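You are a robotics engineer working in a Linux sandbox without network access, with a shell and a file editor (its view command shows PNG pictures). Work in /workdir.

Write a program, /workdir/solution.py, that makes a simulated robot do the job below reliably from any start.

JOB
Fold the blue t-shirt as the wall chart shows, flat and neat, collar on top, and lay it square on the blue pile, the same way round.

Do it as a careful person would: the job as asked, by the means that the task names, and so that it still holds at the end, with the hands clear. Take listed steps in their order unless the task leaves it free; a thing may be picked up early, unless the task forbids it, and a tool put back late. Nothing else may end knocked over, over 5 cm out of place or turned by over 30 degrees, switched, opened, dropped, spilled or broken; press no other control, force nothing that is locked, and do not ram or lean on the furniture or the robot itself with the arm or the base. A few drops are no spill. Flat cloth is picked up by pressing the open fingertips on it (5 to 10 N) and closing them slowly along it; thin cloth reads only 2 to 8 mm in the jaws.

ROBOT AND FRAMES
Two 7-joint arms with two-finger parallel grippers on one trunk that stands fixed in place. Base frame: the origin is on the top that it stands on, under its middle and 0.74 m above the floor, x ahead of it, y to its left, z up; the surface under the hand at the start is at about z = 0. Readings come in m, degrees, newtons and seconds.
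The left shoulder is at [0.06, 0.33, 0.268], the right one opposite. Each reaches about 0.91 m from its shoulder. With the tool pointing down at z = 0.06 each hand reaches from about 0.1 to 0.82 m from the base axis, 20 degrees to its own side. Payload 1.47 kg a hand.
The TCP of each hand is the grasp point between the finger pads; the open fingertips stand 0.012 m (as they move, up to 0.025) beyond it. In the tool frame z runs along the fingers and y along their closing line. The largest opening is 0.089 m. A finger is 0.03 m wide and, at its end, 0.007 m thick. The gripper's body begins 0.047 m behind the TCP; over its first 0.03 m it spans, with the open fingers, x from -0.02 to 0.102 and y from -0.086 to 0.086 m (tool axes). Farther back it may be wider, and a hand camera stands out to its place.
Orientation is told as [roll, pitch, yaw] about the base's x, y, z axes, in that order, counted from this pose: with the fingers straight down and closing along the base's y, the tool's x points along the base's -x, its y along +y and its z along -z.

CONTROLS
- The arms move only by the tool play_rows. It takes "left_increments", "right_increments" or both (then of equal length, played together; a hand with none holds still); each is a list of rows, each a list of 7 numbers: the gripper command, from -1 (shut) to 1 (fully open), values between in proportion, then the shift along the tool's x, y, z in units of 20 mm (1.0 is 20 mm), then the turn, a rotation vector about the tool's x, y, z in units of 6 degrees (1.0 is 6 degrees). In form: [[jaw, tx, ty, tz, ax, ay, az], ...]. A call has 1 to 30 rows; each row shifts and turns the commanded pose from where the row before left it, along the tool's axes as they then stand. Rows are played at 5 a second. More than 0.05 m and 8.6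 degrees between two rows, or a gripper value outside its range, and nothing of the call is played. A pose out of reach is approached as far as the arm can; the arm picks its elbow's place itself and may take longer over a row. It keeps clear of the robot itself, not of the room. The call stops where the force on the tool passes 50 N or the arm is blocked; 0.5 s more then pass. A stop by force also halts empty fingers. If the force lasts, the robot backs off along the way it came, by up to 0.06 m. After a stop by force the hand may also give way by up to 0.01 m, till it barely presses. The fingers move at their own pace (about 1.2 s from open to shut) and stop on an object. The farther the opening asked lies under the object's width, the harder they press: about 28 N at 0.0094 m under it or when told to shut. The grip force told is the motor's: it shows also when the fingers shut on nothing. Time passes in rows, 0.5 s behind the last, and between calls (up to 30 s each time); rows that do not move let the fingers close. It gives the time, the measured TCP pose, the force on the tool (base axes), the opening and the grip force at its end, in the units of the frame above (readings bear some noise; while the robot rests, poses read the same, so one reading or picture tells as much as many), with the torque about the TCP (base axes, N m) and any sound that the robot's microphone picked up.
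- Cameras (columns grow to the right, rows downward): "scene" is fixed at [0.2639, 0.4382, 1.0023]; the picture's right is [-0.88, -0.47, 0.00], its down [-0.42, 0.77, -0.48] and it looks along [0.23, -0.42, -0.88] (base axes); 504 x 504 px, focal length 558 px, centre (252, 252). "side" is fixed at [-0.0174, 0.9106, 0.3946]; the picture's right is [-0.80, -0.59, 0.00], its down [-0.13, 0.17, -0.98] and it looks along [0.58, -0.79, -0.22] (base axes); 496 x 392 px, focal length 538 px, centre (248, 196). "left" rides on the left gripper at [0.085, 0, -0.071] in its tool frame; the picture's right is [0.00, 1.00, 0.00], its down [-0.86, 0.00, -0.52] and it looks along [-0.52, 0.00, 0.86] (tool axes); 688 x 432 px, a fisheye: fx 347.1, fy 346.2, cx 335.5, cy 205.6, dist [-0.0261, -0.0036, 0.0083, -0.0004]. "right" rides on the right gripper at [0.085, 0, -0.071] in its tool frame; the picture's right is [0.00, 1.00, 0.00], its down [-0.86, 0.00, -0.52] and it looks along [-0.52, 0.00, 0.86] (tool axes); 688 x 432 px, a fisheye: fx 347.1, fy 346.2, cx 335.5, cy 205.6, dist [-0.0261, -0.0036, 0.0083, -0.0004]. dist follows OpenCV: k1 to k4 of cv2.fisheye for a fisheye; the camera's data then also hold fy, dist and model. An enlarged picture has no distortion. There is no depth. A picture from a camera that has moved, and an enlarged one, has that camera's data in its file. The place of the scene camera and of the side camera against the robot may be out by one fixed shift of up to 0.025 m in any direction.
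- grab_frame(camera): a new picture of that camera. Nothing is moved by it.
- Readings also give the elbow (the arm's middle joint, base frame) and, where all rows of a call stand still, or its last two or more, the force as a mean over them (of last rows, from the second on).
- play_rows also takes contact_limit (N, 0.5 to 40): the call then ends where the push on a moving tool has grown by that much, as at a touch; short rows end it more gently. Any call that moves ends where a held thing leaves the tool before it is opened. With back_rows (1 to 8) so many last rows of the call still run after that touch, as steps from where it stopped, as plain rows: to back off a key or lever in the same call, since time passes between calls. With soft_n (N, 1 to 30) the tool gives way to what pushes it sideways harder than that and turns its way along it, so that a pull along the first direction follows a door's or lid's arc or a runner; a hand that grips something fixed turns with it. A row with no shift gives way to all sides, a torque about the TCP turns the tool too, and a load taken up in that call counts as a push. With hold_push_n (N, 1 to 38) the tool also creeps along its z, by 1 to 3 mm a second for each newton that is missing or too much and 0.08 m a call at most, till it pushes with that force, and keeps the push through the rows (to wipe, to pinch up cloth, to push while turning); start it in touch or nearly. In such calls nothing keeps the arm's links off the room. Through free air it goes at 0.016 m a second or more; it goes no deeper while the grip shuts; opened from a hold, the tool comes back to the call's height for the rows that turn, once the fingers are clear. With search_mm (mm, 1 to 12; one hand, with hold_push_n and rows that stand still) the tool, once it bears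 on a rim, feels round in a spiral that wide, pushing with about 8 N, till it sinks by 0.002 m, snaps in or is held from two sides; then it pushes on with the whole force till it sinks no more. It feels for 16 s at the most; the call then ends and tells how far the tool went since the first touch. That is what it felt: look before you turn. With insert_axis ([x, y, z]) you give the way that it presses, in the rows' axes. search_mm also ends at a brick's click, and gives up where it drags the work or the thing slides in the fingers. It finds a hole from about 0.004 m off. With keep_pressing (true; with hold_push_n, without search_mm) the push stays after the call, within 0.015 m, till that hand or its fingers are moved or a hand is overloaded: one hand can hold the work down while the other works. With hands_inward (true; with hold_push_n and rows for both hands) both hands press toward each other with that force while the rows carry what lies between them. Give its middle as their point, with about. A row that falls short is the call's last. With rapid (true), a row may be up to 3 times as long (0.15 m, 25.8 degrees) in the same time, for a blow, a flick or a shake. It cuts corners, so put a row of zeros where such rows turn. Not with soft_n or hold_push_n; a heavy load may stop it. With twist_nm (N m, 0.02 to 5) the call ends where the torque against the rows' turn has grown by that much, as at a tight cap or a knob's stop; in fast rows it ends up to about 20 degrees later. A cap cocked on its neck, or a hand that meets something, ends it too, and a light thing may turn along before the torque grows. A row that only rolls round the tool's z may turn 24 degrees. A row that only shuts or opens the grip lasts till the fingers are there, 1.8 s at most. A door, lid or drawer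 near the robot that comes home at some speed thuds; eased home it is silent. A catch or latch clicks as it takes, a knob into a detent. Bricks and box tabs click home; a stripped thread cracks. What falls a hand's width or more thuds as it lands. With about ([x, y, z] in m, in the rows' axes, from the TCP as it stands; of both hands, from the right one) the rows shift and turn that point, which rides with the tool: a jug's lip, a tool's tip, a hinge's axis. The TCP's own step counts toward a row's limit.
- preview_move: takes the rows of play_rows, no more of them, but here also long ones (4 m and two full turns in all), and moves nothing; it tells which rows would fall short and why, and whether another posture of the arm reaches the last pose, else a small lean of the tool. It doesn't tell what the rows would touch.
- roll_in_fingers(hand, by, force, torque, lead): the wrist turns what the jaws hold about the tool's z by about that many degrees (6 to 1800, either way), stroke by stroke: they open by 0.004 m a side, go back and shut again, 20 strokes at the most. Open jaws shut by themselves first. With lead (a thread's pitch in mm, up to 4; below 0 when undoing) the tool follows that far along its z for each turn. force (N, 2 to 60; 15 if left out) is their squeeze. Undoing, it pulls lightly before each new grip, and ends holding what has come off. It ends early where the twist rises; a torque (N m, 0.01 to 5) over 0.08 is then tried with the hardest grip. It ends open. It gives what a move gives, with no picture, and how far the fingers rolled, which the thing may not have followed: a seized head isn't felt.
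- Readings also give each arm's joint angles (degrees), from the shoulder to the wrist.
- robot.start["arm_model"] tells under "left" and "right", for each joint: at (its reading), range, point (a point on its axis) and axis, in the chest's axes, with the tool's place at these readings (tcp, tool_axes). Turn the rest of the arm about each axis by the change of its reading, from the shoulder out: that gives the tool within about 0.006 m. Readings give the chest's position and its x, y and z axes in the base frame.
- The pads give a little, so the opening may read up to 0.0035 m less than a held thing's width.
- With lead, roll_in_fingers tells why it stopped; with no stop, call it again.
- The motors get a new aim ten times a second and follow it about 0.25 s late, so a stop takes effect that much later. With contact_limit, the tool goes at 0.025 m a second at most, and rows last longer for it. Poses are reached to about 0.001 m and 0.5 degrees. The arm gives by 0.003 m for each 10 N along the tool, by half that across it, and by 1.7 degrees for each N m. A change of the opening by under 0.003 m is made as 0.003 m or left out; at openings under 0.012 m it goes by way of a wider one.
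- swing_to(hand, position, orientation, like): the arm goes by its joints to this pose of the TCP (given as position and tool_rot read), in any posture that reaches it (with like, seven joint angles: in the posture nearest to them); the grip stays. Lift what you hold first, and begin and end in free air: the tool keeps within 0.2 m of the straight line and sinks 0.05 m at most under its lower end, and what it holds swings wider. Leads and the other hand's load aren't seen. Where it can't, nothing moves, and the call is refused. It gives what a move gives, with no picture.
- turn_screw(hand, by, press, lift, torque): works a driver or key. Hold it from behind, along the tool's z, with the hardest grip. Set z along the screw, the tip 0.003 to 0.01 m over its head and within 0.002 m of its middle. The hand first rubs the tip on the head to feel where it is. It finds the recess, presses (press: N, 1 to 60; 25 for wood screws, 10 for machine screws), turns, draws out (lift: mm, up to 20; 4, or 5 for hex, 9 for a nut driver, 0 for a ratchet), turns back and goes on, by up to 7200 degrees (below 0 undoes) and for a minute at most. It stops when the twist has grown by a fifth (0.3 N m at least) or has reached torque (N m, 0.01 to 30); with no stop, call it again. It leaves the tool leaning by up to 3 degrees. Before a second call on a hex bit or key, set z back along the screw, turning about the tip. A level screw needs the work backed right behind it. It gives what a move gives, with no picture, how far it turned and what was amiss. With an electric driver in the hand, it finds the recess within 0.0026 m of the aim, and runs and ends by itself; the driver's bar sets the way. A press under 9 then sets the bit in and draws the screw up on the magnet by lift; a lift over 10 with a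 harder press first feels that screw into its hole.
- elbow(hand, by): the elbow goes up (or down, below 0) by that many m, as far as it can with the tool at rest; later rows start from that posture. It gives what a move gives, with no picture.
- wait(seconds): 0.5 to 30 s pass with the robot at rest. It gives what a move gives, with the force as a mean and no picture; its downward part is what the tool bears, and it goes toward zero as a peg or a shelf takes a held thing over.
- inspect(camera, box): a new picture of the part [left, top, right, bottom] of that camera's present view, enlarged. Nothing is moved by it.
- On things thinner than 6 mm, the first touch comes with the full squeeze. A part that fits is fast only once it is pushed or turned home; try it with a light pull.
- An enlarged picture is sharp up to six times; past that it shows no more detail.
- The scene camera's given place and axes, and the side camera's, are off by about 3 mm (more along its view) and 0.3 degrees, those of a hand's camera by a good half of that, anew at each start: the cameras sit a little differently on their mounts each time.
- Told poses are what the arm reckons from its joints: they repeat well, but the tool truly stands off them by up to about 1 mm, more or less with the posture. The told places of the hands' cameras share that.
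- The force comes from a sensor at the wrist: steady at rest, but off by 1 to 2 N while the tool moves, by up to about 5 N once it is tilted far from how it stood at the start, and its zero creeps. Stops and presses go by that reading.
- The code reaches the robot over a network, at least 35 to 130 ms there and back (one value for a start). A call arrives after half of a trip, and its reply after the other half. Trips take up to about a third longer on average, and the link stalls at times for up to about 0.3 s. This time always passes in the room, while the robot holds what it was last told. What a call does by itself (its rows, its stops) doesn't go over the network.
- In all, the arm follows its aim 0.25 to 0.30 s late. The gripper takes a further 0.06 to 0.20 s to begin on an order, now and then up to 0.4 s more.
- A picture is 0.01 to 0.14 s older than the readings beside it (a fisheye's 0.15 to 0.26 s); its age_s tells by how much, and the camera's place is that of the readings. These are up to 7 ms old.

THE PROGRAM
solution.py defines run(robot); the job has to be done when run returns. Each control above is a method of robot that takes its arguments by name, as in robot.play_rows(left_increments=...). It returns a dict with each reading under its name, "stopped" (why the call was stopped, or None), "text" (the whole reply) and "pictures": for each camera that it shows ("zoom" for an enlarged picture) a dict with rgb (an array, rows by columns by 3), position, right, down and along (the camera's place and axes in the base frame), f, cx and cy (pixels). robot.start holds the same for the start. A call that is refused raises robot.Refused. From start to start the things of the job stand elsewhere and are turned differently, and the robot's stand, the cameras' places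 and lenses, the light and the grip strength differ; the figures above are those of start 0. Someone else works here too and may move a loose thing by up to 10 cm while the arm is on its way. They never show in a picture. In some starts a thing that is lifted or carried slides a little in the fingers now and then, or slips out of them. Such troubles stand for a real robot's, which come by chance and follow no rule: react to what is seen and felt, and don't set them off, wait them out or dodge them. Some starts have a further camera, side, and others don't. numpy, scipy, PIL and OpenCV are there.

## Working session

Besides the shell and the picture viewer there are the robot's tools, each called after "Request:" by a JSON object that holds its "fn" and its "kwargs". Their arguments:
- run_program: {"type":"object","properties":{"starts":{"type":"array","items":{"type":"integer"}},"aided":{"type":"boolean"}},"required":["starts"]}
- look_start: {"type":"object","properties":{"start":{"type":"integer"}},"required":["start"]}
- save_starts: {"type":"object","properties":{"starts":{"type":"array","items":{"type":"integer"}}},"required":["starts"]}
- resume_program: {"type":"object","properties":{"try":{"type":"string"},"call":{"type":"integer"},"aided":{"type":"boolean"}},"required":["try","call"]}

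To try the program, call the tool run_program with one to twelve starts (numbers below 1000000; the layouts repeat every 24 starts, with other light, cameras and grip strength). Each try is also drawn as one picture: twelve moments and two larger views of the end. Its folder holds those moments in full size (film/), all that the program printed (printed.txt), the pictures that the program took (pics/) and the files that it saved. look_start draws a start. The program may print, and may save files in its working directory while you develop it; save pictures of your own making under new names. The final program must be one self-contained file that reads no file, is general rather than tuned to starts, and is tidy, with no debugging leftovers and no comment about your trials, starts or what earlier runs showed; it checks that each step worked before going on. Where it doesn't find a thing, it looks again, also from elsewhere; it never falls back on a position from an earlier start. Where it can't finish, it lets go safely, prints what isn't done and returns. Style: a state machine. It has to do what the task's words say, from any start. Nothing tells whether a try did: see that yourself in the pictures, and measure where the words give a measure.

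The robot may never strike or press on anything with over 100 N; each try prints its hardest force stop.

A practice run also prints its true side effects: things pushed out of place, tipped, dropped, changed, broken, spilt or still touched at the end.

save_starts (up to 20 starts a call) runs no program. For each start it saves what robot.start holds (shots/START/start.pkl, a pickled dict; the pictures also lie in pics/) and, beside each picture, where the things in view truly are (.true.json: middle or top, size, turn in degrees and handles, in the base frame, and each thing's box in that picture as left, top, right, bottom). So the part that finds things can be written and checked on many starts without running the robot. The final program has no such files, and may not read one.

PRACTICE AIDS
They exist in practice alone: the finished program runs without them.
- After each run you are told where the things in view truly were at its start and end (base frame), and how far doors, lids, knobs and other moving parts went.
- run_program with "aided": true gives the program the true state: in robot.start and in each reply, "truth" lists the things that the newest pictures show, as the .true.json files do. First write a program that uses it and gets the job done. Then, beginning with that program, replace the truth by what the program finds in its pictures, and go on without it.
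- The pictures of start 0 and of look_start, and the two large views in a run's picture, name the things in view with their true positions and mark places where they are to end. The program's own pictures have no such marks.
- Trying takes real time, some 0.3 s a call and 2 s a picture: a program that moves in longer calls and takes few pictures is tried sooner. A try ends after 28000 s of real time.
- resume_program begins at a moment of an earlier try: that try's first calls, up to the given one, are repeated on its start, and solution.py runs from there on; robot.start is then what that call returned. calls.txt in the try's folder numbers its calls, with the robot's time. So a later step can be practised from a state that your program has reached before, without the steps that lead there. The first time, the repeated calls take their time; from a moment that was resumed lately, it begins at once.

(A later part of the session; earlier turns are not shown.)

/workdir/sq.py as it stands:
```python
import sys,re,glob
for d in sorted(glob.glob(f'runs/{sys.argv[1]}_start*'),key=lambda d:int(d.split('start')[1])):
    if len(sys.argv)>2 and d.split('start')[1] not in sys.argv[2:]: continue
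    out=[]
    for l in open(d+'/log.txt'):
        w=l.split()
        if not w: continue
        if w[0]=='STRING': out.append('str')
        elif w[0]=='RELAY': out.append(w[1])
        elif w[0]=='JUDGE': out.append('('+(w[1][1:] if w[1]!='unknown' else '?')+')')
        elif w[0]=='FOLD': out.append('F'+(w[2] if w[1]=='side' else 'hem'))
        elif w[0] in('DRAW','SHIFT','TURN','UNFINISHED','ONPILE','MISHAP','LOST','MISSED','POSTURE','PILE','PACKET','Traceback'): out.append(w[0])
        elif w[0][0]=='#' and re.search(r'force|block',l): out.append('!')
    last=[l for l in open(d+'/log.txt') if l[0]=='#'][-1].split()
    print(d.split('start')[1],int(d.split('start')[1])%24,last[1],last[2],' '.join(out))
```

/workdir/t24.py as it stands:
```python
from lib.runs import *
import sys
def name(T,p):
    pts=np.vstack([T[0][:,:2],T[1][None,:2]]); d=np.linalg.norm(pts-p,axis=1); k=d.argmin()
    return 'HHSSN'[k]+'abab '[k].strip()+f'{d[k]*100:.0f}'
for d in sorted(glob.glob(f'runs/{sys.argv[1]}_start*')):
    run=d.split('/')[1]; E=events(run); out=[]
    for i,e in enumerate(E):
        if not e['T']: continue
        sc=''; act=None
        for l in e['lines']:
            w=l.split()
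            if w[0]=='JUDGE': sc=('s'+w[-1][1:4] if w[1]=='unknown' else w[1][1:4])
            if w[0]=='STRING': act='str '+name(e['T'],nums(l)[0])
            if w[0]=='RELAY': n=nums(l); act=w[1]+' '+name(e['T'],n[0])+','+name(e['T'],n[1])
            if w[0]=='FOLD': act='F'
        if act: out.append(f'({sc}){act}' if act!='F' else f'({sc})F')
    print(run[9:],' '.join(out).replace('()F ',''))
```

Request:
{"fn": "run_program", "kwargs": {"starts": [72,73,74,75,78,80,81,83,85,88,91,94], "aided": true}}

```text
start 72: the program ran to its end; ended at 521 s after 260 calls; force stops 0; side effects: none; picture: runs/020_start72/film.png
truly, at the start (base frame, m): blue t-shirt middle [0.367, 0.143, 0.022], its own corners (two of the hem, then the upper outer ends) [[0.368, 0.174, 0.001], [0.345, 0.155, 0.002], [0.385, 0.087, 0.001], [0.284, 0.175, 0.006]], the middle of its top edge [0.448, 0.139, 0.012], 25% lying open; folded blue t-shirt middle [0.416, -0.092, 0.031], turned -121.0 degrees; folded blue t-shirt middle [0.424, -0.09, 0.01], turned -124.0 degrees; star paperweight middle [0.205, 0.521, 0.008], turned -82.0 degrees; teal mailer right lid wing middle [0.263, 0.732, 0.002], turned to 0.0 degrees (shut 90.0, open 0.0); heart paperweight middle [0.113, 0.521, 0.008], turned -100.0 degrees
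truly, at the end (base frame, m): blue t-shirt middle [0.396, -0.076, 0.056], its own corners (two of the hem, then the upper outer ends) [[0.486, -0.084, 0.046], [0.452, -0.183, 0.047], [0.437, -0.05, 0.068], [0.443, -0.112, 0.063]], the middle of its top edge [0.493, -0.127, 0.043], 27% lying open; small hour marker middle [0.303, -0.322, 0.012], turned -90.0 degrees; large hour marker middle [0.258, -0.322, 0.012], turned -90.0 degrees; small hour marker middle [0.213, -0.322, 0.012], turned -90.0 degrees; small hour marker middle [0.303, -0.367, 0.012], turned -90.0 degrees; small hour marker middle [0.258, -0.367, 0.012], turned -90.0 degrees; folded blue t-shirt middle [0.416, -0.092, 0.031], turned -121.0 degrees; minute hand middle [0.396, -0.326, 0.004], turned -82.0 degrees; large hour marker middle [0.213, -0.367, 0.012], turned -90.0 degrees; large hour marker middle [0.303, -0.412, 0.012], turned -90.0 degrees; marker holder middle [0.258, -0.389, 0.004], turned -90.0 degrees; small hour marker middle [0.258, -0.412, 0.012], turned -90.0 degrees; hour hand middle [0.387, -0.392, 0.004], turned -82.0 degrees; small hour marker middle [0.213, -0.412, 0.012], turned -90.0 degrees; folded blue t-shirt middle [0.424, -0.09, 0.01], turned -124.0 degrees; small hour marker middle [0.303, -0.457, 0.012], turned -90.0 degrees
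truly, parts that move: teal mailer right lid wing turns from 90 (shut) to 0 (open) degrees: 0 at the start, 0 to 0 on the way, 0 at the end; teal mailer right back ear turns from 90 (shut) to 0 (open) degrees: 0 at the start, 0 to 0 on the way, 0 at the end; teal mailer tuck flap turns from 90 (shut) to 0 (open) degrees: -0 at the start, -0 to -0 on the way, -0 at the end; teal mailer lid turns from 90 (shut) to 0 (open) degrees: -0 at the start, -0 to -0 on the way, -0 at the end; teal mailer right inner wall turns from 90 (shut) to 0 (open) degrees: 0 at the start, 0 to 0 on the way, 0 at the end; teal mailer right wall top turns from 90 (shut) to 0 (open) degrees: 0 at the start, 0 to 0 on the way, 0 at the end; teal mailer back wall turns from 90 (shut) to 0 (open) degrees: -0 at the start, -0 to -0 on the way, -0 at the end; teal mailer right outer wall turns from 90 (shut) to 0 (open) degrees: -0 at the start, -0 to -0 on the way, -0 at the end

start 73: the program ran to its end; ended at 727 s after 370 calls; force stops 1, the hardest at 50 N; side effects: none; picture: runs/020_start73/film.png
truly, at the start (base frame, m): blue t-shirt middle [0.223, 0.091, 0.022], its own corners (two of the hem, then the upper outer ends) [[0.204, 0.115, 0.001], [0.198, 0.086, 0.002], [0.272, 0.059, 0.001], [0.139, 0.063, 0.006]], the middle of its top edge [0.288, 0.14, 0.012], 25% lying open; folded blue t-shirt middle [0.488, -0.092, 0.031], turned -21.0 degrees; folded blue t-shirt middle [0.488, -0.082, 0.01], turned -23.0 degrees; small hour marker middle [0.548, -0.331, 0.012], turned -45.0 degrees; minute hand middle [0.616, -0.269, 0.004], turned -37.0 degrees; large hour marker middle [0.516, -0.363, 0.012], turned -45.0 degrees
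truly, at the end (base frame, m): blue t-shirt middle [0.262, 0.043, 0.006], its own corners (two of the hem, then the upper outer ends) [[0.274, 0.322, 0.005], [0.512, 0.121, 0.004], [0.334, -0.133, 0.001], [0.124, 0.001, 0.016]], the middle of its top edge [0.133, -0.102, 0.002], 87% lying open; folded blue t-shirt middle [0.488, -0.092, 0.031], turned -21.0 degrees; folded blue t-shirt middle [0.488, -0.082, 0.01], turned -23.0 degrees
truly, parts that move: teal mailer right lid wing turns from 90 (shut) to 0 (open) degrees: 0 at the start, 0 to 0 on the way, 0 at the end; teal mailer right inner wall turns from 90 (shut) to 0 (open) degrees: 0 at the start, 0 to 0 on the way, 0 at the end; teal mailer right wall top turns from 90 (shut) to 0 (open) degrees: 0 at the start, 0 to 0 on the way, 0 at the end; teal mailer right back ear turns from 90 (shut) to 0 (open) degrees: 0 at the start, 0 to 0 on the way, 0 at the end; teal mailer right outer wall turns from 90 (shut) to 0 (open) degrees: -0 at the start, -0 to -0 on the way, -0 at the end
Not done: an arm cannot get back to its resting pose

start 74: the program ran to its end; ended at 582 s after 286 calls; force stops 0; side effects: none; picture: runs/020_start74/film.png
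truly, at the start (base frame, m): blue t-shirt middle [0.26, 0.074, 0.022], its own corners (two of the hem, then the upper outer ends) [[0.231, 0.085, 0.001], [0.241, 0.057, 0.002], [0.318, 0.072, 0.001], [0.202, 0.007, 0.006]], the middle of its top edge [0.29, 0.149, 0.012], 25% lying open; folded blue t-shirt middle [0.538, -0.122, 0.031], turned -57.0 degrees; folded blue t-shirt middle [0.546, -0.116, 0.01], turned -59.0 degrees; minute hand middle [0.616, -0.269, 0.004], turned -37.0 degrees; small hour marker middle [0.548, -0.331, 0.012], turned -45.0 degrees; large hour marker middle [0.516, -0.363, 0.012], turned -45.0 degrees; small hour marker middle [0.579, -0.363, 0.012], turned -45.0 degrees; small hour marker middle [0.484, -0.395, 0.012], turned -45.0 degrees; hour hand middle [0.657, -0.322, 0.004], turned -37.0 degrees; small hour marker middle [0.548, -0.395, 0.012], turned -45.0 degrees; large hour marker middle [0.516, -0.427, 0.012], turned -45.0 degrees; large hour marker middle [0.611, -0.395, 0.012], turned -45.0 degrees; marker holder middle [0.564, -0.411, 0.004], turned -45.0 degrees; small hour marker middle [0.579, -0.427, 0.012], turned -45.0 degrees
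truly, at the end (base frame, m): blue t-shirt middle [0.527, -0.137, 0.055], its own corners (two of the hem, then the upper outer ends) [[0.592, -0.052, 0.05], [0.622, -0.117, 0.061], [0.547, -0.087, 0.07], [0.535, -0.065, 0.063]], the middle of its top edge [0.62, -0.088, 0.046], 27% lying open
truly, parts that move: teal mailer right inner wall turns from 90 (shut) to 0 (open) degrees: 0 at the start, 0 to 0 on the way, 0 at the end; teal mailer right lid wing turns from 90 (shut) to 0 (open) degrees: 0 at the start, 0 to 0 on the way, 0 at the end; teal mailer right wall top turns from 90 (shut) to 0 (open) degrees: 0 at the start, 0 to 0 on the way, 0 at the end; teal mailer right back ear turns from 90 (shut) to 0 (open) degrees: 0 at the start, 0 to 0 on the way, 0 at the end; teal mailer right outer wall turns from 90 (shut) to 0 (open) degrees: -0 at the start, -0 to -0 on the way, -0 at the end

start 75: the program ran to its end; ended at 424 s after 206 calls; force stops 0; side effects: none; picture: runs/020_start75/film.png
truly, at the start (base frame, m): blue t-shirt middle [0.43, 0.158, 0.022], its own corners (two of the hem, then the upper outer ends) [[0.42, 0.188, 0.001], [0.405, 0.162, 0.002], [0.466, 0.112, 0.001], [0.342, 0.159, 0.006]], the middle of its top edge [0.507, 0.183, 0.012], 24% lying open; folded blue t-shirt middle [0.306, -0.183, 0.031], turned -61.0 degrees; folded blue t-shirt middle [0.312, -0.178, 0.01], turned -64.0 degrees; star paperweight middle [0.255, 0.421, 0.008], turned -82.0 degrees; heart paperweight middle [0.163, 0.421, 0.008], turned -100.0 degrees
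truly, at the end (base frame, m): blue t-shirt middle [0.287, -0.191, 0.057], its own corners (two of the hem, then the upper outer ends) [[0.341, -0.098, 0.048], [0.372, -0.188, 0.053], [0.29, -0.159, 0.059], [0.295, -0.154, 0.047]], the middle of its top edge [0.4, -0.141, 0.043], 27% lying open; folded blue t-shirt middle [0.306, -0.183, 0.031], turned -61.0 degrees; folded blue t-shirt middle [0.312, -0.178, 0.01], turned -64.0 degrees; large hour marker middle [0.308, -0.422, 0.012], turned -90.0 degrees; small hour marker middle [0.263, -0.422, 0.012], turned -90.0 degrees; small hour marker middle [0.353, -0.422, 0.012], turned -90.0 degrees; star paperweight middle [0.256, 0.423, 0.008], turned -84.0 degrees; heart paperweight middle [0.163, 0.421, 0.008], turned -100.0 degrees
truly, parts that move: teal mailer right lid wing turns from 90 (shut) to 0 (open) degrees: 0 at the start, 0 to 0 on the way, 0 at the end; teal mailer right back ear turns from 90 (shut) to 0 (open) degrees: 0 at the start, 0 to 0 on the way, 0 at the end; teal mailer right inner wall turns from 90 (shut) to 0 (open) degrees: 0 at the start, 0 to 0 on the way, 0 at the end; teal mailer tuck flap turns from 90 (shut) to 0 (open) degrees: -0 at the start, -0 to -0 on the way, -0 at the end; teal mailer right wall top turns from 90 (shut) to 0 (open) degrees: 0 at the start, 0 to 0 on the way, 0 at the end; teal mailer lid turns from 90 (shut) to 0 (open) degrees: -0 at the start, -0 to -0 on the way, -0 at the end; teal mailer right outer wall turns from 90 (shut) to 0 (open) degrees: -0 at the start, -0 to -0 on the way, -0 at the end; teal mailer back wall turns from 90 (shut) to 0 (open) degrees: -0 at the start, -0 to -0 on the way, -0 at the end

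start 78: the program ran to its end; ended at 641 s after 311 calls; force stops 0; side effects: none; picture: runs/020_start78/film.png
truly, at the start (base frame, m): blue t-shirt middle [0.451, 0.229, 0.022], its own corners (two of the hem, then the upper outer ends) [[0.442, 0.259, 0.001], [0.426, 0.234, 0.002], [0.485, 0.182, 0.001], [0.362, 0.234, 0.006]], the middle of its top edge [0.529, 0.251, 0.012], 24% lying open; folded blue t-shirt middle [0.248, -0.057, 0.031], turned -95.0 degrees; folded blue t-shirt middle [0.258, -0.06, 0.01], turned -98.0 degrees; star paperweight middle [0.255, 0.521, 0.008], turned -82.0 degrees; minute hand middle [0.446, -0.326, 0.004], turned -82.0 degrees; small hour marker middle [0.353, -0.321, 0.012], turned -90.0 degrees; heart paperweight middle [0.163, 0.521, 0.008], turned -100.0 degrees; large hour marker middle [0.308, -0.321, 0.012], turned -90.0 degrees
truly, at the end (base frame, m): blue t-shirt middle [0.222, -0.054, 0.055], its own corners (two of the hem, then the upper outer ends) [[0.332, -0.026, 0.054], [0.319, -0.131, 0.055], [0.24, -0.018, 0.054], [0.256, -0.109, 0.066]], the middle of its top edge [0.325, -0.065, 0.049], 27% lying open; large hour marker middle [0.308, -0.321, 0.012], turned -90.0 degrees; small hour marker middle [0.263, -0.321, 0.012], turned -90.0 degrees; small hour marker middle [0.353, -0.321, 0.012], turned -90.0 degrees; small hour marker middle [0.308, -0.366, 0.012], turned -90.0 degrees; large hour marker middle [0.263, -0.366, 0.012], turned -90.0 degrees; small hour marker middle [0.353, -0.366, 0.012], turned -90.0 degrees; folded blue t-shirt middle [0.248, -0.057, 0.031], turned -95.0 degrees; marker holder middle [0.308, -0.389, 0.004], turned -90.0 degrees; small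 hour marker middle [0.308, -0.411, 0.012], turned -90.0 degrees; small hour marker middle [0.263, -0.411, 0.012], turned -90.0 degrees; large hour marker middle [0.353, -0.411, 0.012], turned -90.0 degrees; minute hand middle [0.446, -0.326, 0.004], turned -82.0 degrees; folded blue t-shirt middle [0.258, -0.06, 0.01], turned -98.0 degrees; large hour marker middle [0.308, -0.456, 0.012], turned -90.0 degrees; hour hand middle [0.437, -0.392, 0.004], turned -82.0 degrees
truly, parts that move: teal mailer right lid wing turns from 90 (shut) to 0 (open) degrees: 0 at the start, 0 to 0 on the way, 0 at the end; teal mailer right back ear turns from 90 (shut) to 0 (open) degrees: 0 at the start, 0 to 0 on the way, 0 at the end; teal mailer tuck flap turns from 90 (shut) to 0 (open) degrees: -0 at the start, -0 to -0 on the way, -0 at the end; teal mailer lid turns from 90 (shut) to 0 (open) degrees: -0 at the start, -0 to -0 on the way, -0 at the end; teal mailer right inner wall turns from 90 (shut) to 0 (open) degrees: 0 at the start, 0 to 0 on the way, 0 at the end; teal mailer right wall top turns from 90 (shut) to 0 (open) degrees: 0 at the start, 0 to 0 on the way, 0 at the end; teal mailer right outer wall turns from 90 (shut) to 0 (open) degrees: -0 at the start, -0 to -0 on the way, -0 at the end; teal mailer back wall turns from 90 (shut) to 0 (open) degrees: -0 at the start, -0 to -0 on the way, -0 at the end

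start 80: the program ran to its end; ended at 835 s after 406 calls; force stops 0; side effects: none; picture: runs/020_start80/film.png
truly, at the start (base frame, m): blue t-shirt middle [0.342, 0.313, 0.022], its own corners (two of the hem, then the upper outer ends) [[0.35, 0.344, 0.001], [0.323, 0.33, 0.002], [0.347, 0.256, 0.001], [0.269, 0.363, 0.006]], the middle of its top edge [0.42, 0.292, 0.012], 25% lying open; star paperweight middle [0.255, 0.621, 0.008], turned -82.0 degrees; folded blue t-shirt middle [0.234, 0.021, 0.031], turned -66.0 degrees; heart paperweight middle [0.163, 0.621, 0.008], turned -100.0 degrees; folded blue t-shirt middle [0.241, 0.028, 0.01], turned -68.0 degrees; minute hand middle [0.446, -0.226, 0.004], turned -82.0 degrees; small hour marker middle [0.353, -0.222, 0.012], turned -90.0 degrees; large hour marker middle [0.308, -0.222, 0.012], turned -90.0 degrees
truly, at the end (base frame, m): blue t-shirt middle [0.512, 0.151, 0.012], its own corners (two of the hem, then the upper outer ends) [[0.52, 0.265, 0.005], [0.455, 0.245, 0.005], [0.512, 0.196, 0.015], [0.463, 0.164, 0.013]], the middle of its top edge [0.496, 0.256, 0.003], 27% lying open; large hour marker middle [0.308, -0.222, 0.012], turned -90.0 degrees; small hour marker middle [0.308, -0.267, 0.012], turned -90.0 degrees; small hour marker middle [0.263, -0.222, 0.012], turned -90.0 degrees; large hour marker middle [0.263, -0.267, 0.012], turned -90.0 degrees; small hour marker middle [0.353, -0.222, 0.012], turned -90.0 degrees; small hour marker middle [0.353, -0.267, 0.012], turned -90.0 degrees; small hour marker middle [0.308, -0.312, 0.012], turned -90.0 degrees; small hour marker middle [0.263, -0.312, 0.012], turned -90.0 degrees; large hour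 marker middle [0.353, -0.312, 0.012], turned -90.0 degrees; marker holder middle [0.308, -0.289, 0.004], turned -90.0 degrees; large hour marker middle [0.308, -0.357, 0.012], turned -90.0 degrees; small hour marker middle [0.263, -0.357, 0.012], turned -90.0 degrees; small hour marker middle [0.353, -0.357, 0.012], turned -90.0 degrees; minute hand middle [0.446, -0.226, 0.004], turned -82.0 degrees; hour hand middle [0.437, -0.292, 0.004], turned -82.0 degrees
truly, parts that move: teal mailer right lid wing turns from 90 (shut) to 0 (open) degrees: 0 at the start, 0 to 0 on the way, 0 at the end; teal mailer right inner wall turns from 90 (shut) to 0 (open) degrees: 0 at the start, 0 to 0 on the way, 0 at the end; teal mailer right wall top turns from 90 (shut) to 0 (open) degrees: 0 at the start, 0 to 0 on the way, 0 at the end; teal mailer tuck flap turns from 90 (shut) to 0 (open) degrees: -0 at the start, -0 to -0 on the way, -0 at the end; teal mailer right back ear turns from 90 (shut) to 0 (open) degrees: 0 at the start, 0 to 0 on the way, 0 at the end; teal mailer right outer wall turns from 90 (shut) to 0 (open) degrees: -0 at the start, -0 to -0 on the way, -0 at the end; teal mailer lid turns from 90 (shut) to 0 (open) degrees: -0 at the start, -0 to -0 on the way, -0 at the end
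Not done: the shirt does not lie neatly folded on the pile after many attempts

start 81: the program ran to its end; ended at 622 s after 298 calls; force stops 0; side effects: none; picture: runs/020_start81/film.png
truly, at the start (base frame, m): blue t-shirt middle [0.415, 0.069, 0.022], its own corners (two of the hem, then the upper outer ends) [[0.409, 0.1, 0.001], [0.39, 0.077, 0.002], [0.443, 0.019, 0.001], [0.327, 0.083, 0.006]], the middle of its top edge [0.494, 0.083, 0.012], 25% lying open; star paperweight middle [0.255, 0.421, 0.008], turned -82.0 degrees; folded blue t-shirt middle [0.352, -0.251, 0.031], turned -68.0 degrees; folded blue t-shirt middle [0.36, -0.243, 0.01], turned -71.0 degrees; heart paperweight middle [0.163, 0.421, 0.008], turned -100.0 degrees; teal mailer right lid wing middle [0.312, 0.632, 0.002], turned to 0.0 degrees (shut 90.0, open 0.0)
truly, at the end (base frame, m): blue t-shirt middle [0.332, -0.255, 0.057], its own corners (two of the hem, then the upper outer ends) [[0.392, -0.177, 0.046], [0.44, -0.275, 0.05], [0.365, -0.226, 0.048], [0.373, -0.281, 0.071]], the middle of its top edge [0.437, -0.219, 0.043], 26% lying open; folded blue t-shirt middle [0.352, -0.251, 0.031], turned -68.0 degrees; folded blue t-shirt middle [0.36, -0.243, 0.01], turned -71.0 degrees; large hour marker middle [0.308, -0.421, 0.012], turned -90.0 degrees; small hour marker middle [0.263, -0.421, 0.012], turned -90.0 degrees; small hour marker middle [0.353, -0.421, 0.012], turned -90.0 degrees; star paperweight middle [0.255, 0.421, 0.008], turned -82.0 degrees; heart paperweight middle [0.163, 0.421, 0.008], turned -100.0 degrees
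truly, parts that move: teal mailer right lid wing turns from 90 (shut) to 0 (open) degrees: 0 at the start, 0 to 0 on the way, 0 at the end; teal mailer right back ear turns from 90 (shut) to 0 (open) degrees: 0 at the start, 0 to 0 on the way, 0 at the end; teal mailer tuck flap turns from 90 (shut) to 0 (open) degrees: -0 at the start, -0 to -0 on the way, -0 at the end; teal mailer right inner wall turns from 90 (shut) to 0 (open) degrees: 0 at the start, 0 to 0 on the way, 0 at the end; teal mailer lid turns from 90 (shut) to 0 (open) degrees: -0 at the start, -0 to -0 on the way, -0 at the end; teal mailer right wall top turns from 90 (shut) to 0 (open) degrees: 0 at the start, 0 to 0 on the way, 0 at the end; teal mailer right outer wall turns from 90 (shut) to 0 (open) degrees: -0 at the start, -0 to -0 on the way, -0 at the end; teal mailer back wall turns from 90 (shut) to 0 (open) degrees: -0 at the start, -0 to -0 on the way, -0 at the end

start 83: the program ran to its end; ended at 819 s after 418 calls; force stops 0; side effects: none; picture: runs/020_start83/film.png
truly, at the start (base frame, m): blue t-shirt middle [0.244, 0.118, 0.022], its own corners (two of the hem, then the upper outer ends) [[0.227, 0.144, 0.001], [0.218, 0.116, 0.002], [0.288, 0.081, 0.001], [0.157, 0.1, 0.006]], the middle of its top edge [0.313, 0.159, 0.012], 25% lying open; mailer leaflet middle [0.406, 0.746, 0.133], turned -90.0 degrees
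truly, at the end (base frame, m): blue t-shirt middle [0.237, 0.085, 0.012], its own corners (two of the hem, then the upper outer ends) [[0.097, 0.081, 0.007], [0.155, -0.005, 0.01], [0.229, 0.032, 0.018], [0.227, 0.039, 0.024]], the middle of its top edge [0.144, 0.041, 0.002], 28% lying open; folded blue t-shirt middle [0.286, -0.261, 0.031], turned -98.0 degrees; folded blue t-shirt middle [0.296, -0.264, 0.01], turned -101.0 degrees; minute hand middle [0.246, -0.426, 0.004], turned -82.0 degrees
truly, parts that move: teal mailer right lid wing turns from 90 (shut) to 0 (open) degrees: 0 at the start, 0 to 0 on the way, 0 at the end; teal mailer tuck flap turns from 90 (shut) to 0 (open) degrees: -0 at the start, -0 to -0 on the way, -0 at the end; teal mailer right back ear turns from 90 (shut) to 0 (open) degrees: 0 at the start, 0 to 0 on the way, 0 at the end; teal mailer lid turns from 90 (shut) to 0 (open) degrees: -0 at the start, -0 to -0 on the way, -0 at the end; teal mailer right inner wall turns from 90 (shut) to 0 (open) degrees: 0 at the start, 0 to 0 on the way, 0 at the end; teal mailer right wall top turns from 90 (shut) to 0 (open) degrees: 0 at the start, 0 to 0 on the way, 0 at the end; teal mailer right outer wall turns from 90 (shut) to 0 (open) degrees: -0 at the start, -0 to -0 on the way, -0 at the end
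Not done: the shirt does not lie neatly folded on the pile after many attempts

start 85: the program ran to its end; ended at 415 s after 205 calls; force stops 0; side effects: none; picture: runs/020_start85/film.png
truly, at the start (base frame, m): blue t-shirt middle [0.408, 0.038, 0.022], its own corners (two of the hem, then the upper outer ends) [[0.407, 0.069, 0.001], [0.385, 0.049, 0.002], [0.428, -0.016, 0.001], [0.324, 0.065, 0.006]], the middle of its top edge [0.489, 0.039, 0.012], 24% lying open; folded blue t-shirt middle [0.275, -0.232, 0.031], turned -120.0 degrees; folded blue t-shirt middle [0.283, -0.229, 0.01], turned -123.0 degrees; star paperweight middle [0.255, 0.421, 0.008], turned -82.0 degrees; heart paperweight middle [0.163, 0.421, 0.008], turned -100.0 degrees; small hour marker middle [0.353, -0.422, 0.012], turned -90.0 degrees; large hour marker middle [0.308, -0.422, 0.012], turned -90.0 degrees
truly, at the end (base frame, m): blue t-shirt middle [0.256, -0.221, 0.056], its own corners (two of the hem, then the upper outer ends) [[0.36, -0.227, 0.045], [0.311, -0.307, 0.054], [0.286, -0.238, 0.047], [0.285, -0.268, 0.066]], the middle of its top edge [0.345, -0.281, 0.043], 27% lying open; folded blue t-shirt middle [0.274, -0.232, 0.031], turned -120.0 degrees; folded blue t-shirt middle [0.283, -0.229, 0.01], turned -123.0 degrees; large hour marker middle [0.308, -0.422, 0.012], turned -90.0 degrees; small hour marker middle [0.263, -0.422, 0.012], turned -90.0 degrees; small hour marker middle [0.353, -0.422, 0.012], turned -90.0 degrees; star paperweight middle [0.255, 0.421, 0.008], turned -82.0 degrees; heart paperweight middle [0.163, 0.421, 0.008], turned -100.0 degrees
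truly, parts that move: teal mailer right lid wing turns from 90 (shut) to 0 (open) degrees: 0 at the start, 0 to 0 on the way, 0 at the end; teal mailer right back ear turns from 90 (shut) to 0 (open) degrees: 0 at the start, 0 to 0 on the way, 0 at the end; teal mailer right inner wall turns from 90 (shut) to 0 (open) degrees: 0 at the start, 0 to 0 on the way, 0 at the end; teal mailer right wall top turns from 90 (shut) to 0 (open) degrees: 0 at the start, 0 to 0 on the way, 0 at the end; teal mailer tuck flap turns from 90 (shut) to 0 (open) degrees: -0 at the start, -0 to -0 on the way, -0 at the end; teal mailer lid turns from 90 (shut) to 0 (open) degrees: -0 at the start, -0 to -0 on the way, -0 at the end; teal mailer right outer wall turns from 90 (shut) to 0 (open) degrees: -0 at the start, -0 to -0 on the way, -0 at the end; teal mailer back wall turns from 90 (shut) to 0 (open) degrees: -0 at the start, -0 to -0 on the way, -0 at the end

start 88: the program ran to its end; ended at 764 s after 408 calls; force stops 1, the hardest at 66 N; side effects: none; picture: runs/020_start88/film.png
truly, at the start (base frame, m): blue t-shirt middle [0.215, 0.015, 0.022], its own corners (two of the hem, then the upper outer ends) [[0.192, 0.036, 0.001], [0.191, 0.006, 0.002], [0.268, -0.008, 0.001], [0.137, -0.026, 0.006]], the middle of its top edge [0.271, 0.074, 0.012], 24% lying open; folded blue t-shirt middle [0.489, -0.086, 0.031], turned -72.0 degrees; folded blue t-shirt middle [0.492, -0.077, 0.01], turned -74.0 degrees; minute hand middle [0.616, -0.269, 0.004], turned -37.0 degrees
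truly, at the end (base frame, m): blue t-shirt middle [0.273, 0.09, 0.007], its own corners (two of the hem, then the upper outer ends) [[0.203, 0.154, 0.008], [0.185, -0.132, 0.036], [0.054, 0.143, 0.006], [0.514, 0.156, 0.017]], the middle of its top edge [0.289, 0.25, 0.002], 62% lying open; folded blue t-shirt middle [0.489, -0.086, 0.031], turned -72.0 degrees
truly, parts that move: teal mailer right lid wing turns from 90 (shut) to 0 (open) degrees: 0 at the start, 0 to 0 on the way, 0 at the end; teal mailer right back ear turns from 90 (shut) to 0 (open) degrees: 0 at the start, 0 to 0 on the way, 0 at the end; teal mailer right inner wall turns from 90 (shut) to 0 (open) degrees: 0 at the start, 0 to 0 on the way, 0 at the end; teal mailer right wall top turns from 90 (shut) to 0 (open) degrees: 0 at the start, 0 to 0 on the way, 0 at the end; teal mailer right outer wall turns from 90 (shut) to 0 (open) degrees: -0 at the start, -0 to -0 on the way, -0 at the end; teal mailer right front ear turns from 90 (shut) to 0 (open) degrees: -0 at the start, -0 to -0 on the way, -0 at the end; teal mailer lid turns from 90 (shut) to 0 (open) degrees: -0 at the start, -0 to -0 on the way, -0 at the end; teal mailer tuck flap turns from 90 (shut) to 0 (open) degrees: -0 at the start, -0 to -0 on the way, -0 at the end
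Not done: the shirt does not lie neatly folded on the pile after many attempts

start 91: the program ran to its end; ended at 634 s after 311 calls; force stops 0; side effects: none; picture: runs/020_start91/film.png
truly, at the start (base frame, m): blue t-shirt middle [0.448, 0.094, 0.022], its own corners (two of the hem, then the upper outer ends) [[0.442, 0.125, 0.001], [0.423, 0.101, 0.002], [0.476, 0.044, 0.001], [0.36, 0.109, 0.006]], the middle of its top edge [0.527, 0.108, 0.012], 25% lying open; folded blue t-shirt middle [0.253, -0.094, 0.031], turned -84.0 degrees; folded blue t-shirt middle [0.265, -0.086, 0.01], turned -87.0 degrees; star paperweight middle [0.255, 0.471, 0.008], turned -82.0 degrees; heart paperweight middle [0.163, 0.471, 0.008], turned -100.0 degrees; small hour marker middle [0.353, -0.372, 0.012], turned -90.0 degrees
truly, at the end (base frame, m): blue t-shirt middle [0.218, -0.104, 0.055], its own corners (two of the hem, then the upper outer ends) [[0.321, -0.047, 0.051], [0.327, -0.145, 0.047], [0.227, -0.058, 0.057], [0.245, -0.141, 0.06]], the middle of its top edge [0.326, -0.096, 0.051], 26% lying open; folded blue t-shirt middle [0.253, -0.094, 0.031], turned -84.0 degrees; large hour marker middle [0.308, -0.372, 0.012], turned -90.0 degrees; small hour marker middle [0.263, -0.372, 0.012], turned -90.0 degrees; small hour marker middle [0.353, -0.372, 0.012], turned -90.0 degrees; folded blue t-shirt middle [0.265, -0.086, 0.01], turned -87.0 degrees; small hour marker middle [0.308, -0.417, 0.012], turned -90.0 degrees; large hour marker middle [0.263, -0.417, 0.012], turned -90.0 degrees; small hour marker middle [0.353, -0.417, 0.012], turned -90.0 degrees; minute hand middle [0.446, -0.376, 0.004], turned -82.0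 degrees; marker holder middle [0.308, -0.439, 0.004], turned -90.0 degrees
truly, parts that move: teal mailer right lid wing turns from 90 (shut) to 0 (open) degrees: 0 at the start, 0 to 0 on the way, 0 at the end; teal mailer right back ear turns from 90 (shut) to 0 (open) degrees: 0 at the start, 0 to 0 on the way, 0 at the end; teal mailer tuck flap turns from 90 (shut) to 0 (open) degrees: -0 at the start, -0 to -0 on the way, -0 at the end; teal mailer lid turns from 90 (shut) to 0 (open) degrees: -0 at the start, -0 to -0 on the way, -0 at the end; teal mailer right inner wall turns from 90 (shut) to 0 (open) degrees: 0 at the start, 0 to 0 on the way, 0 at the end; teal mailer right wall top turns from 90 (shut) to 0 (open) degrees: 0 at the start, 0 to 0 on the way, 0 at the end; teal mailer right outer wall turns from 90 (shut) to 0 (open) degrees: -0 at the start, -0 to -0 on the way, -0 at the end; teal mailer back wall turns from 90 (shut) to 0 (open) degrees: -0 at the start, -0 to -0 on the way, -0 at the end

start 94: the program ran to its end; ended at 666 s after 320 calls; force stops 0; side effects: none; picture: runs/020_start94/film.png
truly, at the start (base frame, m): blue t-shirt middle [0.35, 0.035, 0.022], its own corners (two of the hem, then the upper outer ends) [[0.346, 0.066, 0.001], [0.326, 0.044, 0.002], [0.375, -0.017, 0.001], [0.263, 0.055, 0.006]], the middle of its top edge [0.43, 0.044, 0.012], 24% lying open; folded blue t-shirt middle [0.371, -0.184, 0.031], turned -87.0 degrees; folded blue t-shirt middle [0.382, -0.179, 0.01], turned -90.0 degrees; mailer leaflet middle [0.507, 0.746, 0.133], turned -90.0 degrees; star paperweight middle [0.155, 0.421, 0.008], turned -82.0 degrees; teal mailer right lid wing middle [0.213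, 0.632, 0.002], turned to 0.0 degrees (shut 90.0, open 0.0); teal mailer tuck flap middle [0.305, 0.746, 0.002], turned to -0.0 degrees (shut 90.0, open 0.0)
truly, at the end (base frame, m): blue t-shirt middle [0.356, -0.185, 0.056], its own corners (two of the hem, then the upper outer ends) [[0.433, -0.114, 0.048], [0.429, -0.243, 0.062], [0.411, -0.236, 0.06], [0.397, -0.201, 0.053]], the middle of its top edge [0.464, -0.178, 0.043], 28% lying open; folded blue t-shirt middle [0.371, -0.184, 0.031], turned -87.0 degrees; folded blue t-shirt middle [0.382, -0.179, 0.01], turned -90.0 degrees; small hour marker middle [0.253, -0.422, 0.012], turned -90.0 degrees; large hour marker middle [0.208, -0.422, 0.012], turned -90.0 degrees; minute hand middle [0.346, -0.426, 0.004], turned -82.0 degrees
truly, parts that move: teal mailer right lid wing turns from 90 (shut) to 0 (open) degrees: 0 at the start, 0 to 0 on the way, 0 at the end; teal mailer tuck flap turns from 90 (shut) to 0 (open) degrees: -0 at the start, -0 to -0 on the way, -0 at the end; teal mailer right back ear turns from 90 (shut) to 0 (open) degrees: 0 at the start, 0 to 0 on the way, 0 at the end; teal mailer lid turns from 90 (shut) to 0 (open) degrees: -0 at the start, -0 to -0 on the way, -0 at the end; teal mailer right inner wall turns from 90 (shut) to 0 (open) degrees: 0 at the start, 0 to 0 on the way, 0 at the end; teal mailer right wall top turns from 90 (shut) to 0 (open) degrees: 0 at the start, 0 to 0 on the way, 0 at the end; teal mailer right outer wall turns from 90 (shut) to 0 (open) degrees: -0 at the start, -0 to -0 on the way, -0 at the end; teal mailer back wall turns from 90 (shut) to 0 (open) degrees: -0 at the start, -0 to -0 on the way, -0 at the end
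```

```bash
cd /workdir; python3 sq.py 020; python3 t24.py 020; for d in runs/020_*; do echo $d $(grep -E '^(PACKET|ONPILE)' $d/log.txt | tr -s ' '); done
```

```text
72 0 [3045s t=520.7] (?) str (?) str (?) str (?) spread (.37) top (.6) side* (.64) side* (.66) top (.62) hem* (.81) F1 DRAW F-1 Fhem PACKET TURN ONPILE
73 1 [3969s t=726.7] (?) str (?) str (?) spread (.45) top (.5) side ! ! (.41) side ! ! ! (.52) top (.59) side (.43) hem* (.46) str (?) str (?) str (?) spread (?) str MISSED (?) spread (.36) top (.58) side* ! MISHAP ! ! LOST (.59) top (.57) hem* ! POSTURE ! POSTURE UNFINISHED
74 2 [3391s t=582.4] (?) str MISSED (?) str (.41) top (.59) hem* ! MISHAP (?) str (?) spread (.54) top (.62) side* ! (.62) top (.58) hem* (.84) F1 F-1 DRAW Fhem PACKET TURN ONPILE
75 3 [2507s t=424.3] (?) str LOST (?) str (?) str (?) spread (.58) side* (.67) side* (.79) F1 F-1 Fhem PACKET DRAW PACKET TURN ONPILE
78 6 [3718s t=641.1] (?) str (?) str (?) str (?) spread (?) str (.25) top LOST (?) str (?) spread (.56) top (.61) side (.82) side* (.79) F1 DRAW DRAW F-1 Fhem ! PACKET TURN ONPILE
80 8 [4221s t=834.3] (?) str (?) str (?) spread (.25) side (.62) hem* (.52) side (.56) side* LOST (.27) top (.28) str (?) str MISSED LOST (?) str MISSED (?) spread (?) str (?) str (?) spread (.57) hem* (.78) DRAW (.76) F1 DRAW F-1 Fhem PACKET DRAW PACKET DRAW UNFINISHED
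81 9 [3814s t=622.4] (?) str (?) str MISSED (?) str (?) spread (.54) top (.59) side* (.67) side* (.81) side* (.75) top (.6) hem* (.56) top (.55) hem* (.83) F-1 F1 Fhem PACKET TURN ONPILE
83 11 [4496s t=819.0] (?) str (?) str (?) spread (?) str (?) str (?) spread (.54) top (.61) hem* (.4) side* (.45) str (?) spread (.48) top (.58) hem* (.63) side* (.78) F1 F-1 DRAW DRAW DRAW Fhem PACKET DRAW PACKET DRAW PACKET DRAW UNFINISHED
85 13 [2577s t=414.5] (?) str LOST (?) str (?) str (?) spread (.5) side* (.53) top (.61) hem* (.83) F-1 F1 Fhem PACKET TURN ONPILE
88 16 [4735s t=762.0] (?) str (?) str (?) str (?) spread (?) str (?) str LOST (?) str (?) spread (.33) top ! (.47) side* (.62) side* (.48) hem* (.51) top ! ! MISHAP (?) str (.3) side* (?) str (?) str (?) str (?) str (?) str (?) spread (.44) top UNFINISHED
91 19 [3549s t=633.7] (?) str (?) str (?) spread (.35) top (.35) side* (.52) top (.52) side* (.62) side* (.74) top (.64) hem* (.76) F1 DRAW DRAW DRAW F-1 Fhem PACKET TURN ONPILE
94 22 [3812s t=666.0] (?) str MISSED (?) str (?) str (?) spread (.48) top (.41) side* (.51) top (.51) side* (.58) hem* (.68) top (.63) side* (.75) hem* (.69) F1 DRAW F-1 Fhem PACKET TURN ONPILE
72 (s.23)str N0 (s.45)str Ha7 (s.42)str Sb1 (s.46)spread Hb1,Sb1 (.37)top Sb1,Sa2 (.6)side* Hb1,Sa2 (.64)side* Sb2,Ha4 (.66)top Sb3,Sa2 (.62)hem* Ha3,Hb2 (.81)F ()F
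73 (s.23)str N4 (s.44)str Ha1 (s.50)spread Sa3,Ha2 (.45)top Sa3,Sb2 (.5)side Sb2,Ha3 (.41)side Hb2,Sa3 (.52)top Sa3,Sb3 (.59)side Sb2,Ha3 (.43)hem* Ha3,Hb2 (.46)str N2 (s.43)str Ha12 (s.42)str N6 (s.43)spread Ha2,N5 (s.43)str Hb1 (s.48)spread Sb1,Hb1 (.36)top Sa2,Sb2 (.58)side* Hb1,Sa2 (.59)top Sa2,Sb2 (.57)hem* Hb2,Ha3
74 (s.23)str Sb5 (s.39)str Sa1 (.41)top Sa1,Sb3 (.59)hem* Ha2,Hb2 (s.41)str Hb1 (s.49)spread Sb2,Hb2 (.54)top Sa2,Sb3 (.62)side* Ha3,Sb2 (.62)top Sb2,Sa3 (.58)hem* Ha3,Hb3 (.84)F ()F
75 (s.23)str Sb5 (s.23)str Sa7 (s.35)str Sb1 (s.47)spread Sa1,Sb0 (.58)side* Sa2,Hb3 (.67)side* Sb3,Ha3 (.79)F ()F
78 (s.23)str Ha9 (s.33)str Hb1 (s.45)str N3 (s.45)spread Ha4,N1 (s.44)str Sb1 (.25)top Sb2,Ha5 (s.44)str Hb1 (s.50)spread Sb2,Hb1 (.56)top Sa2,Sb2 (.61)side Sa1,Hb3 (.82)side* Sb2,Ha2 (.79)F ()F
80 (s.23)str N7 (s.30)str Hb1 (s.46)spread N7,Hb1 (.25)side Ha3,Sb2 (.62)hem* Ha2,Hb3 (.52)side Sa3,Hb3 (.56)side* Sb2,Ha6 (.27)top N3,Hb2 (.28)str Ha8 (s.43)str Sa1 (s.26)str N3 (s.44)spread Ha5,N3 (s.44)str Sb9 (s.42)str Sb1 (s.48)spread Sa2,Sb2 (.57)hem* Ha3,Hb3 (.76)F ()F
81 (s.23)str Sb6 (s.42)str Sa8 (s.44)str Ha0 (s.49)spread Sa1,Ha0 (.54)top Sb2,Sa1 (.59)side* Sa2,Hb2 (.67)side* Sb2,Ha2 (.81)side* Sb2,Ha2 (.75)top Sb2,Sa2 (.6)hem* Ha3,Hb3 (.56)top Sb2,Sa2 (.55)hem* Ha3,Hb3 (.83)F ()F
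83 (s.23)str Sb5 (s.40)str Sa6 (s.47)spread Ha2,Sa6 (s.5)str Hb0 (s.41)str Sa1 (s.47)spread Ha2,Sa1 (.54)top Sb2,Sa2 (.61)hem* Hb3,Ha3 (.4)side* Sb3,Ha2 (.45)str Sa1 (s.47)spread Ha3,Sa2 (.48)top Sb2,Sa1 (.58)hem* Hb2,Ha3 (.63)side* Sa3,Hb3 (.78)F ()F
85 (s.24)str Sb6 (s.24)str Sa4 (s.40)str Sb1 (s.43)spread Sa2,Sb0 (.5)side* Sb2,Ha2 (.53)top Sb1,Sa2 (.61)hem* Ha3,Hb2 (.83)F ()F
88 (s.23)str N5 (s.41)str Hb5 (s.45)str N6 (s.43)spread N6,Ha7 (s.42)str Hb14 (s.38)str N5 (s.44)str Ha5 (s.48)spread Sa2,Ha2 (.33)top Sb2,Sa3 (.47)side* Sa3,Hb3 (.62)side* Sb2,Ha2 (.48)hem* Ha2,Hb3 (.51)top Sa0,Sb2 (s.40)str Sb9 (.3)side* N7,Hb3 (s.41)str Sa1 (s.49)str Sb1 (s.49)str Hb1 (s.47)str Sb1 (s.48)str Hb1 (s.46)spread Hb2,Sb0 (.44)top Sa3,Sb1
91 (s.23)str N8 (s.32)str Hb1 (s.47)spread Sb6,Hb1 (.35)top Sa2,Sb6 (.35)side* Hb2,Ha3 (.52)top Sb5,Sa2 (.52)side* Sa2,Hb3 (.62)side* Sb2,Ha3 (.74)top Sb1,Sa2 (.64)hem* Ha2,Hb3 (.76)F ()F
94 (s.23)str Sb5 (s.42)str N4 (s.44)str Ha1 (s.49)spread Sa2,Ha2 (.48)top Sb3,Sa3 (.41)side* Hb2,Sa3 (.51)top Sa2,Sb2 (.51)side* Ha2,Sb2 (.58)hem* Ha2,Hb1 (.68)top Sb1,Sa5 (.63)side* Ha3,Sb3 (.75)hem* Ha2,Hb2 (.69)F ()F
runs/020_start72 PACKET [ 0.34 0.18 -170.14] at [ 0.243 -0.011] [0.215 0.179] out 0.001 fill 0.938 ONPILE [array([-0.009, 0.008, 3.251])] [-0.121 -0.089] [0.106 0.094]
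runs/020_start73
runs/020_start74 PACKET [ 0.275 -0.007 -136.304] at [ 0.246 -0.009] [0.211 0.177] out 0.002 fill 0.938 ONPILE [array([-0.006, -0.007, -2.618])] [-0.116 -0.106] [0.099 0.088]
runs/020_start75 PACKET [ 0.301 0.167 179.014] at [ 0.239 -0.001] [0.207 0.181] out 0.003 fill 0.954 PACKET [ 0.427 0.11 178.724] at [0.233 0. ] [0.214 0.181] out 0.002 fill 0.962 ONPILE [array([-0.001, -0.016, -1.9 ])] [-0.119 -0.088] [0.109 0.096]
runs/020_start78 PACKET [ 0.421 0.189 109.013] at [ 0.247 -0.006] [0.225 0.178] out 0.002 fill 0.941 ONPILE [array([-0.018, 0.01 , -6.141])] [-0.126 -0.094] [0.107 0.1 ]
runs/020_start80 PACKET [ 0.445 0.157 113.719] at [ 0.24 -0.004] [0.214 0.184] out 0.004 fill 0.942 PACKET [ 0.54 0.06 104.422] at [ 0.233 -0. ] [0.211 0.184] out 0.003 fill 0.961
runs/020_start81 PACKET [ 0.414 0.106 -176.529] at [ 0.246 -0.006] [0.208 0.186] out 0.002 fill 0.943 ONPILE [array([-0.003, 0.002, -0.645])] [-0.113 -0.091] [0.107 0.096]
runs/020_start83 PACKET [ 0.223 0.118 -147.662] at [ 0.248 -0.004] [0.214 0.182] out 0.003 fill 0.954 PACKET [ 0.318 0.107 212.329] at [ 0.253 -0.004] [0.218 0.182] out 0.008 fill 0.928 PACKET [ 0.321 0.134 209.692] at [ 0.247 -0.009] [0.215 0.184] out 0.008 fill 0.954
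runs/020_start85 PACKET [ 0.373 0.14 182.348] at [ 0.255 -0.011] [0.213 0.177] out 0.003 fill 0.962 ONPILE [array([-0.008, -0.001, 1.337])] [-0.121 -0.094] [0.104 0.097]
runs/020_start88
runs/020_start91 PACKET [ 0.377 0.138 180.91 ] at [ 0.244 -0.003] [0.221 0.184] out 0.001 fill 0.949 ONPILE [array([-0.027, -0.003, 1.744])] [-0.129 -0.097] [0.109 0.092]
runs/020_start94 PACKET [ 0.309 0.087 181.236] at [ 0.234 -0.009] [0.211 0.182] out 0.002 fill 0.955 ONPILE [array([ 0.001, -0.006, 5.983])] [-0.117 -0.096] [0.104 0.109]
```

```bash
cd /workdir; cat z.py; cat t.py; for d in runs/020_*; do grep '^END' $d/log.txt | python3 -c "
import sys,ast
for l in sys.stdin:
    for t in ast.literal_eval(l[4:]): print('$d'[-2:],{k:v for k,v in t.items() if k not in ('own_corners','box','handles')})
"; done | cut -c1-260 | head -20
```

```text
from lib.runs import *
# z.py RUN out s:i ...  close-ups at native resolution
ims=[]; S=float(os.environ.get('S',0.3)); Z=float(os.environ.get('Z',0.005)); N=int(os.environ.get('N',480))
for a in sys.argv[3:]:
    w=a.split(':'); run=f'{sys.argv[1]}_start{w[0]}'; E=events(run); e=E[int(w[1])]; T=e['T']
    onp=e['lines'][0][0]=='E'
    c=e['pile'][:2] if onp else (T[0][:,:2].mean(0)+T[1][:2]*0.4)/1.4; th=e['pile'][2] if onp else 0; z=0.055 if onp else Z
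    g=np.moveaxis(np.mgrid[S:-S:N*1j,S:-S:N*1j],0,-1); P=np.dstack([placed(g,[*c,th]),np.full((N,N),z)])
    im=np.zeros((N,N,3),np.float32); best=np.zeros((N,N))
    for f in e['pair']:
        cam=load(f); uv=project(cam,P).astype(np.float32); room=np.minimum(uv[...,1]-2,FINGER_ROW-uv[...,1])
        t=cv2.remap(cam['rgb'],uv[...,0],uv[...,1],cv2.INTER_CUBIC); im[room>best]=t[room>best]; best=np.maximum(best,room)
    o=np.ascontiguousarray(np.clip(bright(im,0.55)*1.25,0,255).astype(np.uint8)[...,::-1])
    px=lambda p:tuple(np.rint((S-local(p[:2],[*c,th]))/(2*S)*N).astype(int)[::-1].tolist())
    if T:
        for p,col in zip([*T[0],T[1]],[(0,0,255)]*2+[(0,255,0)]*2+[(0,255,255)]): cv2.circle(o,px(p),2,col,-1)
    if onp: cv2.polylines(o,[np.array([px(p) for p in placed(rectangle([.229,.189]),e['pile'])])],True,(255,255,255),1)
    cv2.putText(o,f'{a} top {T[3] if T else ""}',(3,14),0,0.5,(0,0,255),1); ims.append(o)
mont(ims,f'v/{sys.argv[2]}.png',int(os.environ.get('C',4)),N)
from lib.runs import *
# t.py RUN out start[:first[:last]] ...
ims=[]; k=float(os.environ.get('K',0.75)); cols=int(os.environ.get('C',6))
for a in sys.argv[3:]:
    w=a.split(':'); run=f'{sys.argv[1]}_start{w[0]}'; E=list(enumerate(events(run)))
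    if len(w)>1: E=E[int(w[1]):int(w[2])+1 if len(w)>2 else None]
    ims+=[tile(run,i,e,k) for i,e in E]
mont(ims,f'v/{sys.argv[2]}.png',cols,ims[0].shape[0])
72 {'name': 'blue t-shirt', 'centre': [0.396, -0.076, 0.056], 'corners': [[0.276, -0.105, 0.055], [0.446, -0.202, 0.063], [0.522, -0.044, 0.047], [0.357, 0.045, 0.059]], 'top_z': 0.079, 'lies_open': 0.27, 'neck': [0.493, -0.127, 0.043]}
72 {'name': 'folded blue t-shirt', 'centre': [0.416, -0.092, 0.031], 'size': [0.189, 0.229, 0.021], 'yaw': -121.0, 'tilt': 0, 'foot_top_z': [0.021, 0.042]}
72 {'name': 'folded blue t-shirt', 'centre': [0.424, -0.09, 0.01], 'size': [0.189, 0.229, 0.021], 'yaw': -124.0, 'tilt': 0, 'foot_top_z': [-0.002, 0.022]}
74 {'name': 'blue t-shirt', 'centre': [0.527, -0.137, 0.055], 'corners': [[0.497, -0.262, 0.057], [0.662, -0.174, 0.05], [0.563, -0.005, 0.048], [0.403, -0.116, 0.053]], 'top_z': 0.078, 'lies_open': 0.27, 'neck': [0.62, -0.088, 0.046]}
75 {'name': 'blue t-shirt', 'centre': [0.287, -0.191, 0.057], 'corners': [[0.166, -0.162, 0.058], [0.245, -0.313, 0.058], [0.429, -0.208, 0.042], [0.337, -0.067, 0.053]], 'top_z': 0.079, 'lies_open': 0.27, 'neck': [0.4, -0.141, 0.043]}
75 {'name': 'folded blue t-shirt', 'centre': [0.306, -0.183, 0.031], 'size': [0.189, 0.229, 0.021], 'yaw': -61.0, 'tilt': 0, 'foot_top_z': [0.021, 0.042]}
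75 {'name': 'folded blue t-shirt', 'centre': [0.312, -0.178, 0.01], 'size': [0.189, 0.229, 0.021], 'yaw': -64.0, 'tilt': 0, 'foot_top_z': [-0.002, 0.022]}
78 {'name': 'blue t-shirt', 'centre': [0.222, -0.054, 0.055], 'corners': [[0.12, -0.131, 0.064], [0.3, -0.157, 0.064], [0.328, 0.041, 0.043], [0.134, 0.04, 0.057]], 'top_z': 0.078, 'lies_open': 0.27, 'neck': [0.325, -0.065, 0.049]}
78 {'name': 'folded blue t-shirt', 'centre': [0.248, -0.057, 0.031], 'size': [0.189, 0.229, 0.021], 'yaw': -95.0, 'tilt': 0, 'foot_top_z': [0.021, 0.042]}
78 {'name': 'folded blue t-shirt', 'centre': [0.258, -0.06, 0.01], 'size': [0.189, 0.229, 0.021], 'yaw': -98.0, 'tilt': 0, 'foot_top_z': [-0.002, 0.022]}
81 {'name': 'blue t-shirt', 'centre': [0.332, -0.255, 0.057], 'corners': [[0.218, -0.202, 0.063], [0.282, -0.368, 0.054], [0.462, -0.301, 0.057], [0.397, -0.138, 0.051]], 'top_z': 0.081, 'lies_open': 0.26, 'neck': [0.437, -0.219, 0.043]}
81 {'name': 'folded blue t-shirt', 'centre': [0.352, -0.251, 0.031], 'size': [0.189, 0.229, 0.021], 'yaw': -68.0, 'tilt': 0, 'foot_top_z': [0.021, 0.042]}
81 {'name': 'folded blue t-shirt', 'centre': [0.36, -0.243, 0.01], 'size': [0.189, 0.229, 0.021], 'yaw': -71.0, 'tilt': 0, 'foot_top_z': [-0.002, 0.022]}
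85 {'name': 'blue t-shirt', 'centre': [0.256, -0.221, 0.056], 'corners': [[0.133, -0.251, 0.06], [0.304, -0.347, 0.05], [0.386, -0.189, 0.053], [0.216, -0.102, 0.072]], 'top_z': 0.081, 'lies_open': 0.27, 'neck': [0.345, -0.281, 0.043]}
85 {'name': 'folded blue t-shirt', 'centre': [0.274, -0.232, 0.031], 'size': [0.189, 0.229, 0.021], 'yaw': -120.0, 'tilt': 0, 'foot_top_z': [0.021, 0.042]}
85 {'name': 'folded blue t-shirt', 'centre': [0.283, -0.229, 0.01], 'size': [0.189, 0.229, 0.021], 'yaw': -123.0, 'tilt': 0, 'foot_top_z': [-0.002, 0.022]}
91 {'name': 'blue t-shirt', 'centre': [0.218, -0.104, 0.055], 'corners': [[0.118, -0.026, 0.06], [0.136, -0.197, 0.069], [0.314, -0.185, 0.052], [0.308, 0.008, 0.042]], 'top_z': 0.083, 'lies_open': 0.26, 'neck': [0.326, -0.096, 0.051]}
91 {'name': 'folded blue t-shirt', 'centre': [0.253, -0.094, 0.031], 'size': [0.189, 0.229, 0.021], 'yaw': -84.0, 'tilt': 0, 'foot_top_z': [0.021, 0.042]}
91 {'name': 'folded blue t-shirt', 'centre': [0.265, -0.086, 0.01], 'size': [0.189, 0.229, 0.021], 'yaw': -87.0, 'tilt': 0, 'foot_top_z': [-0.002, 0.022]}
94 {'name': 'blue t-shirt', 'centre': [0.356, -0.185, 0.056], 'corners': [[0.255, -0.108, 0.054], [0.264, -0.279, 0.061], [0.466, -0.272, 0.049], [0.438, -0.073, 0.044]], 'top_z': 0.078, 'lies_open': 0.28, 'neck': [0.464, -0.178, 0.043]}
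```

```bash
cd /workdir; S=0.16 N=440 C=4 python3 z.py 020 out 72:-1 74:-1 75:-1 78:-1 81:-1 85:-1 91:-1 94:-1
```

```text
(no output)
```

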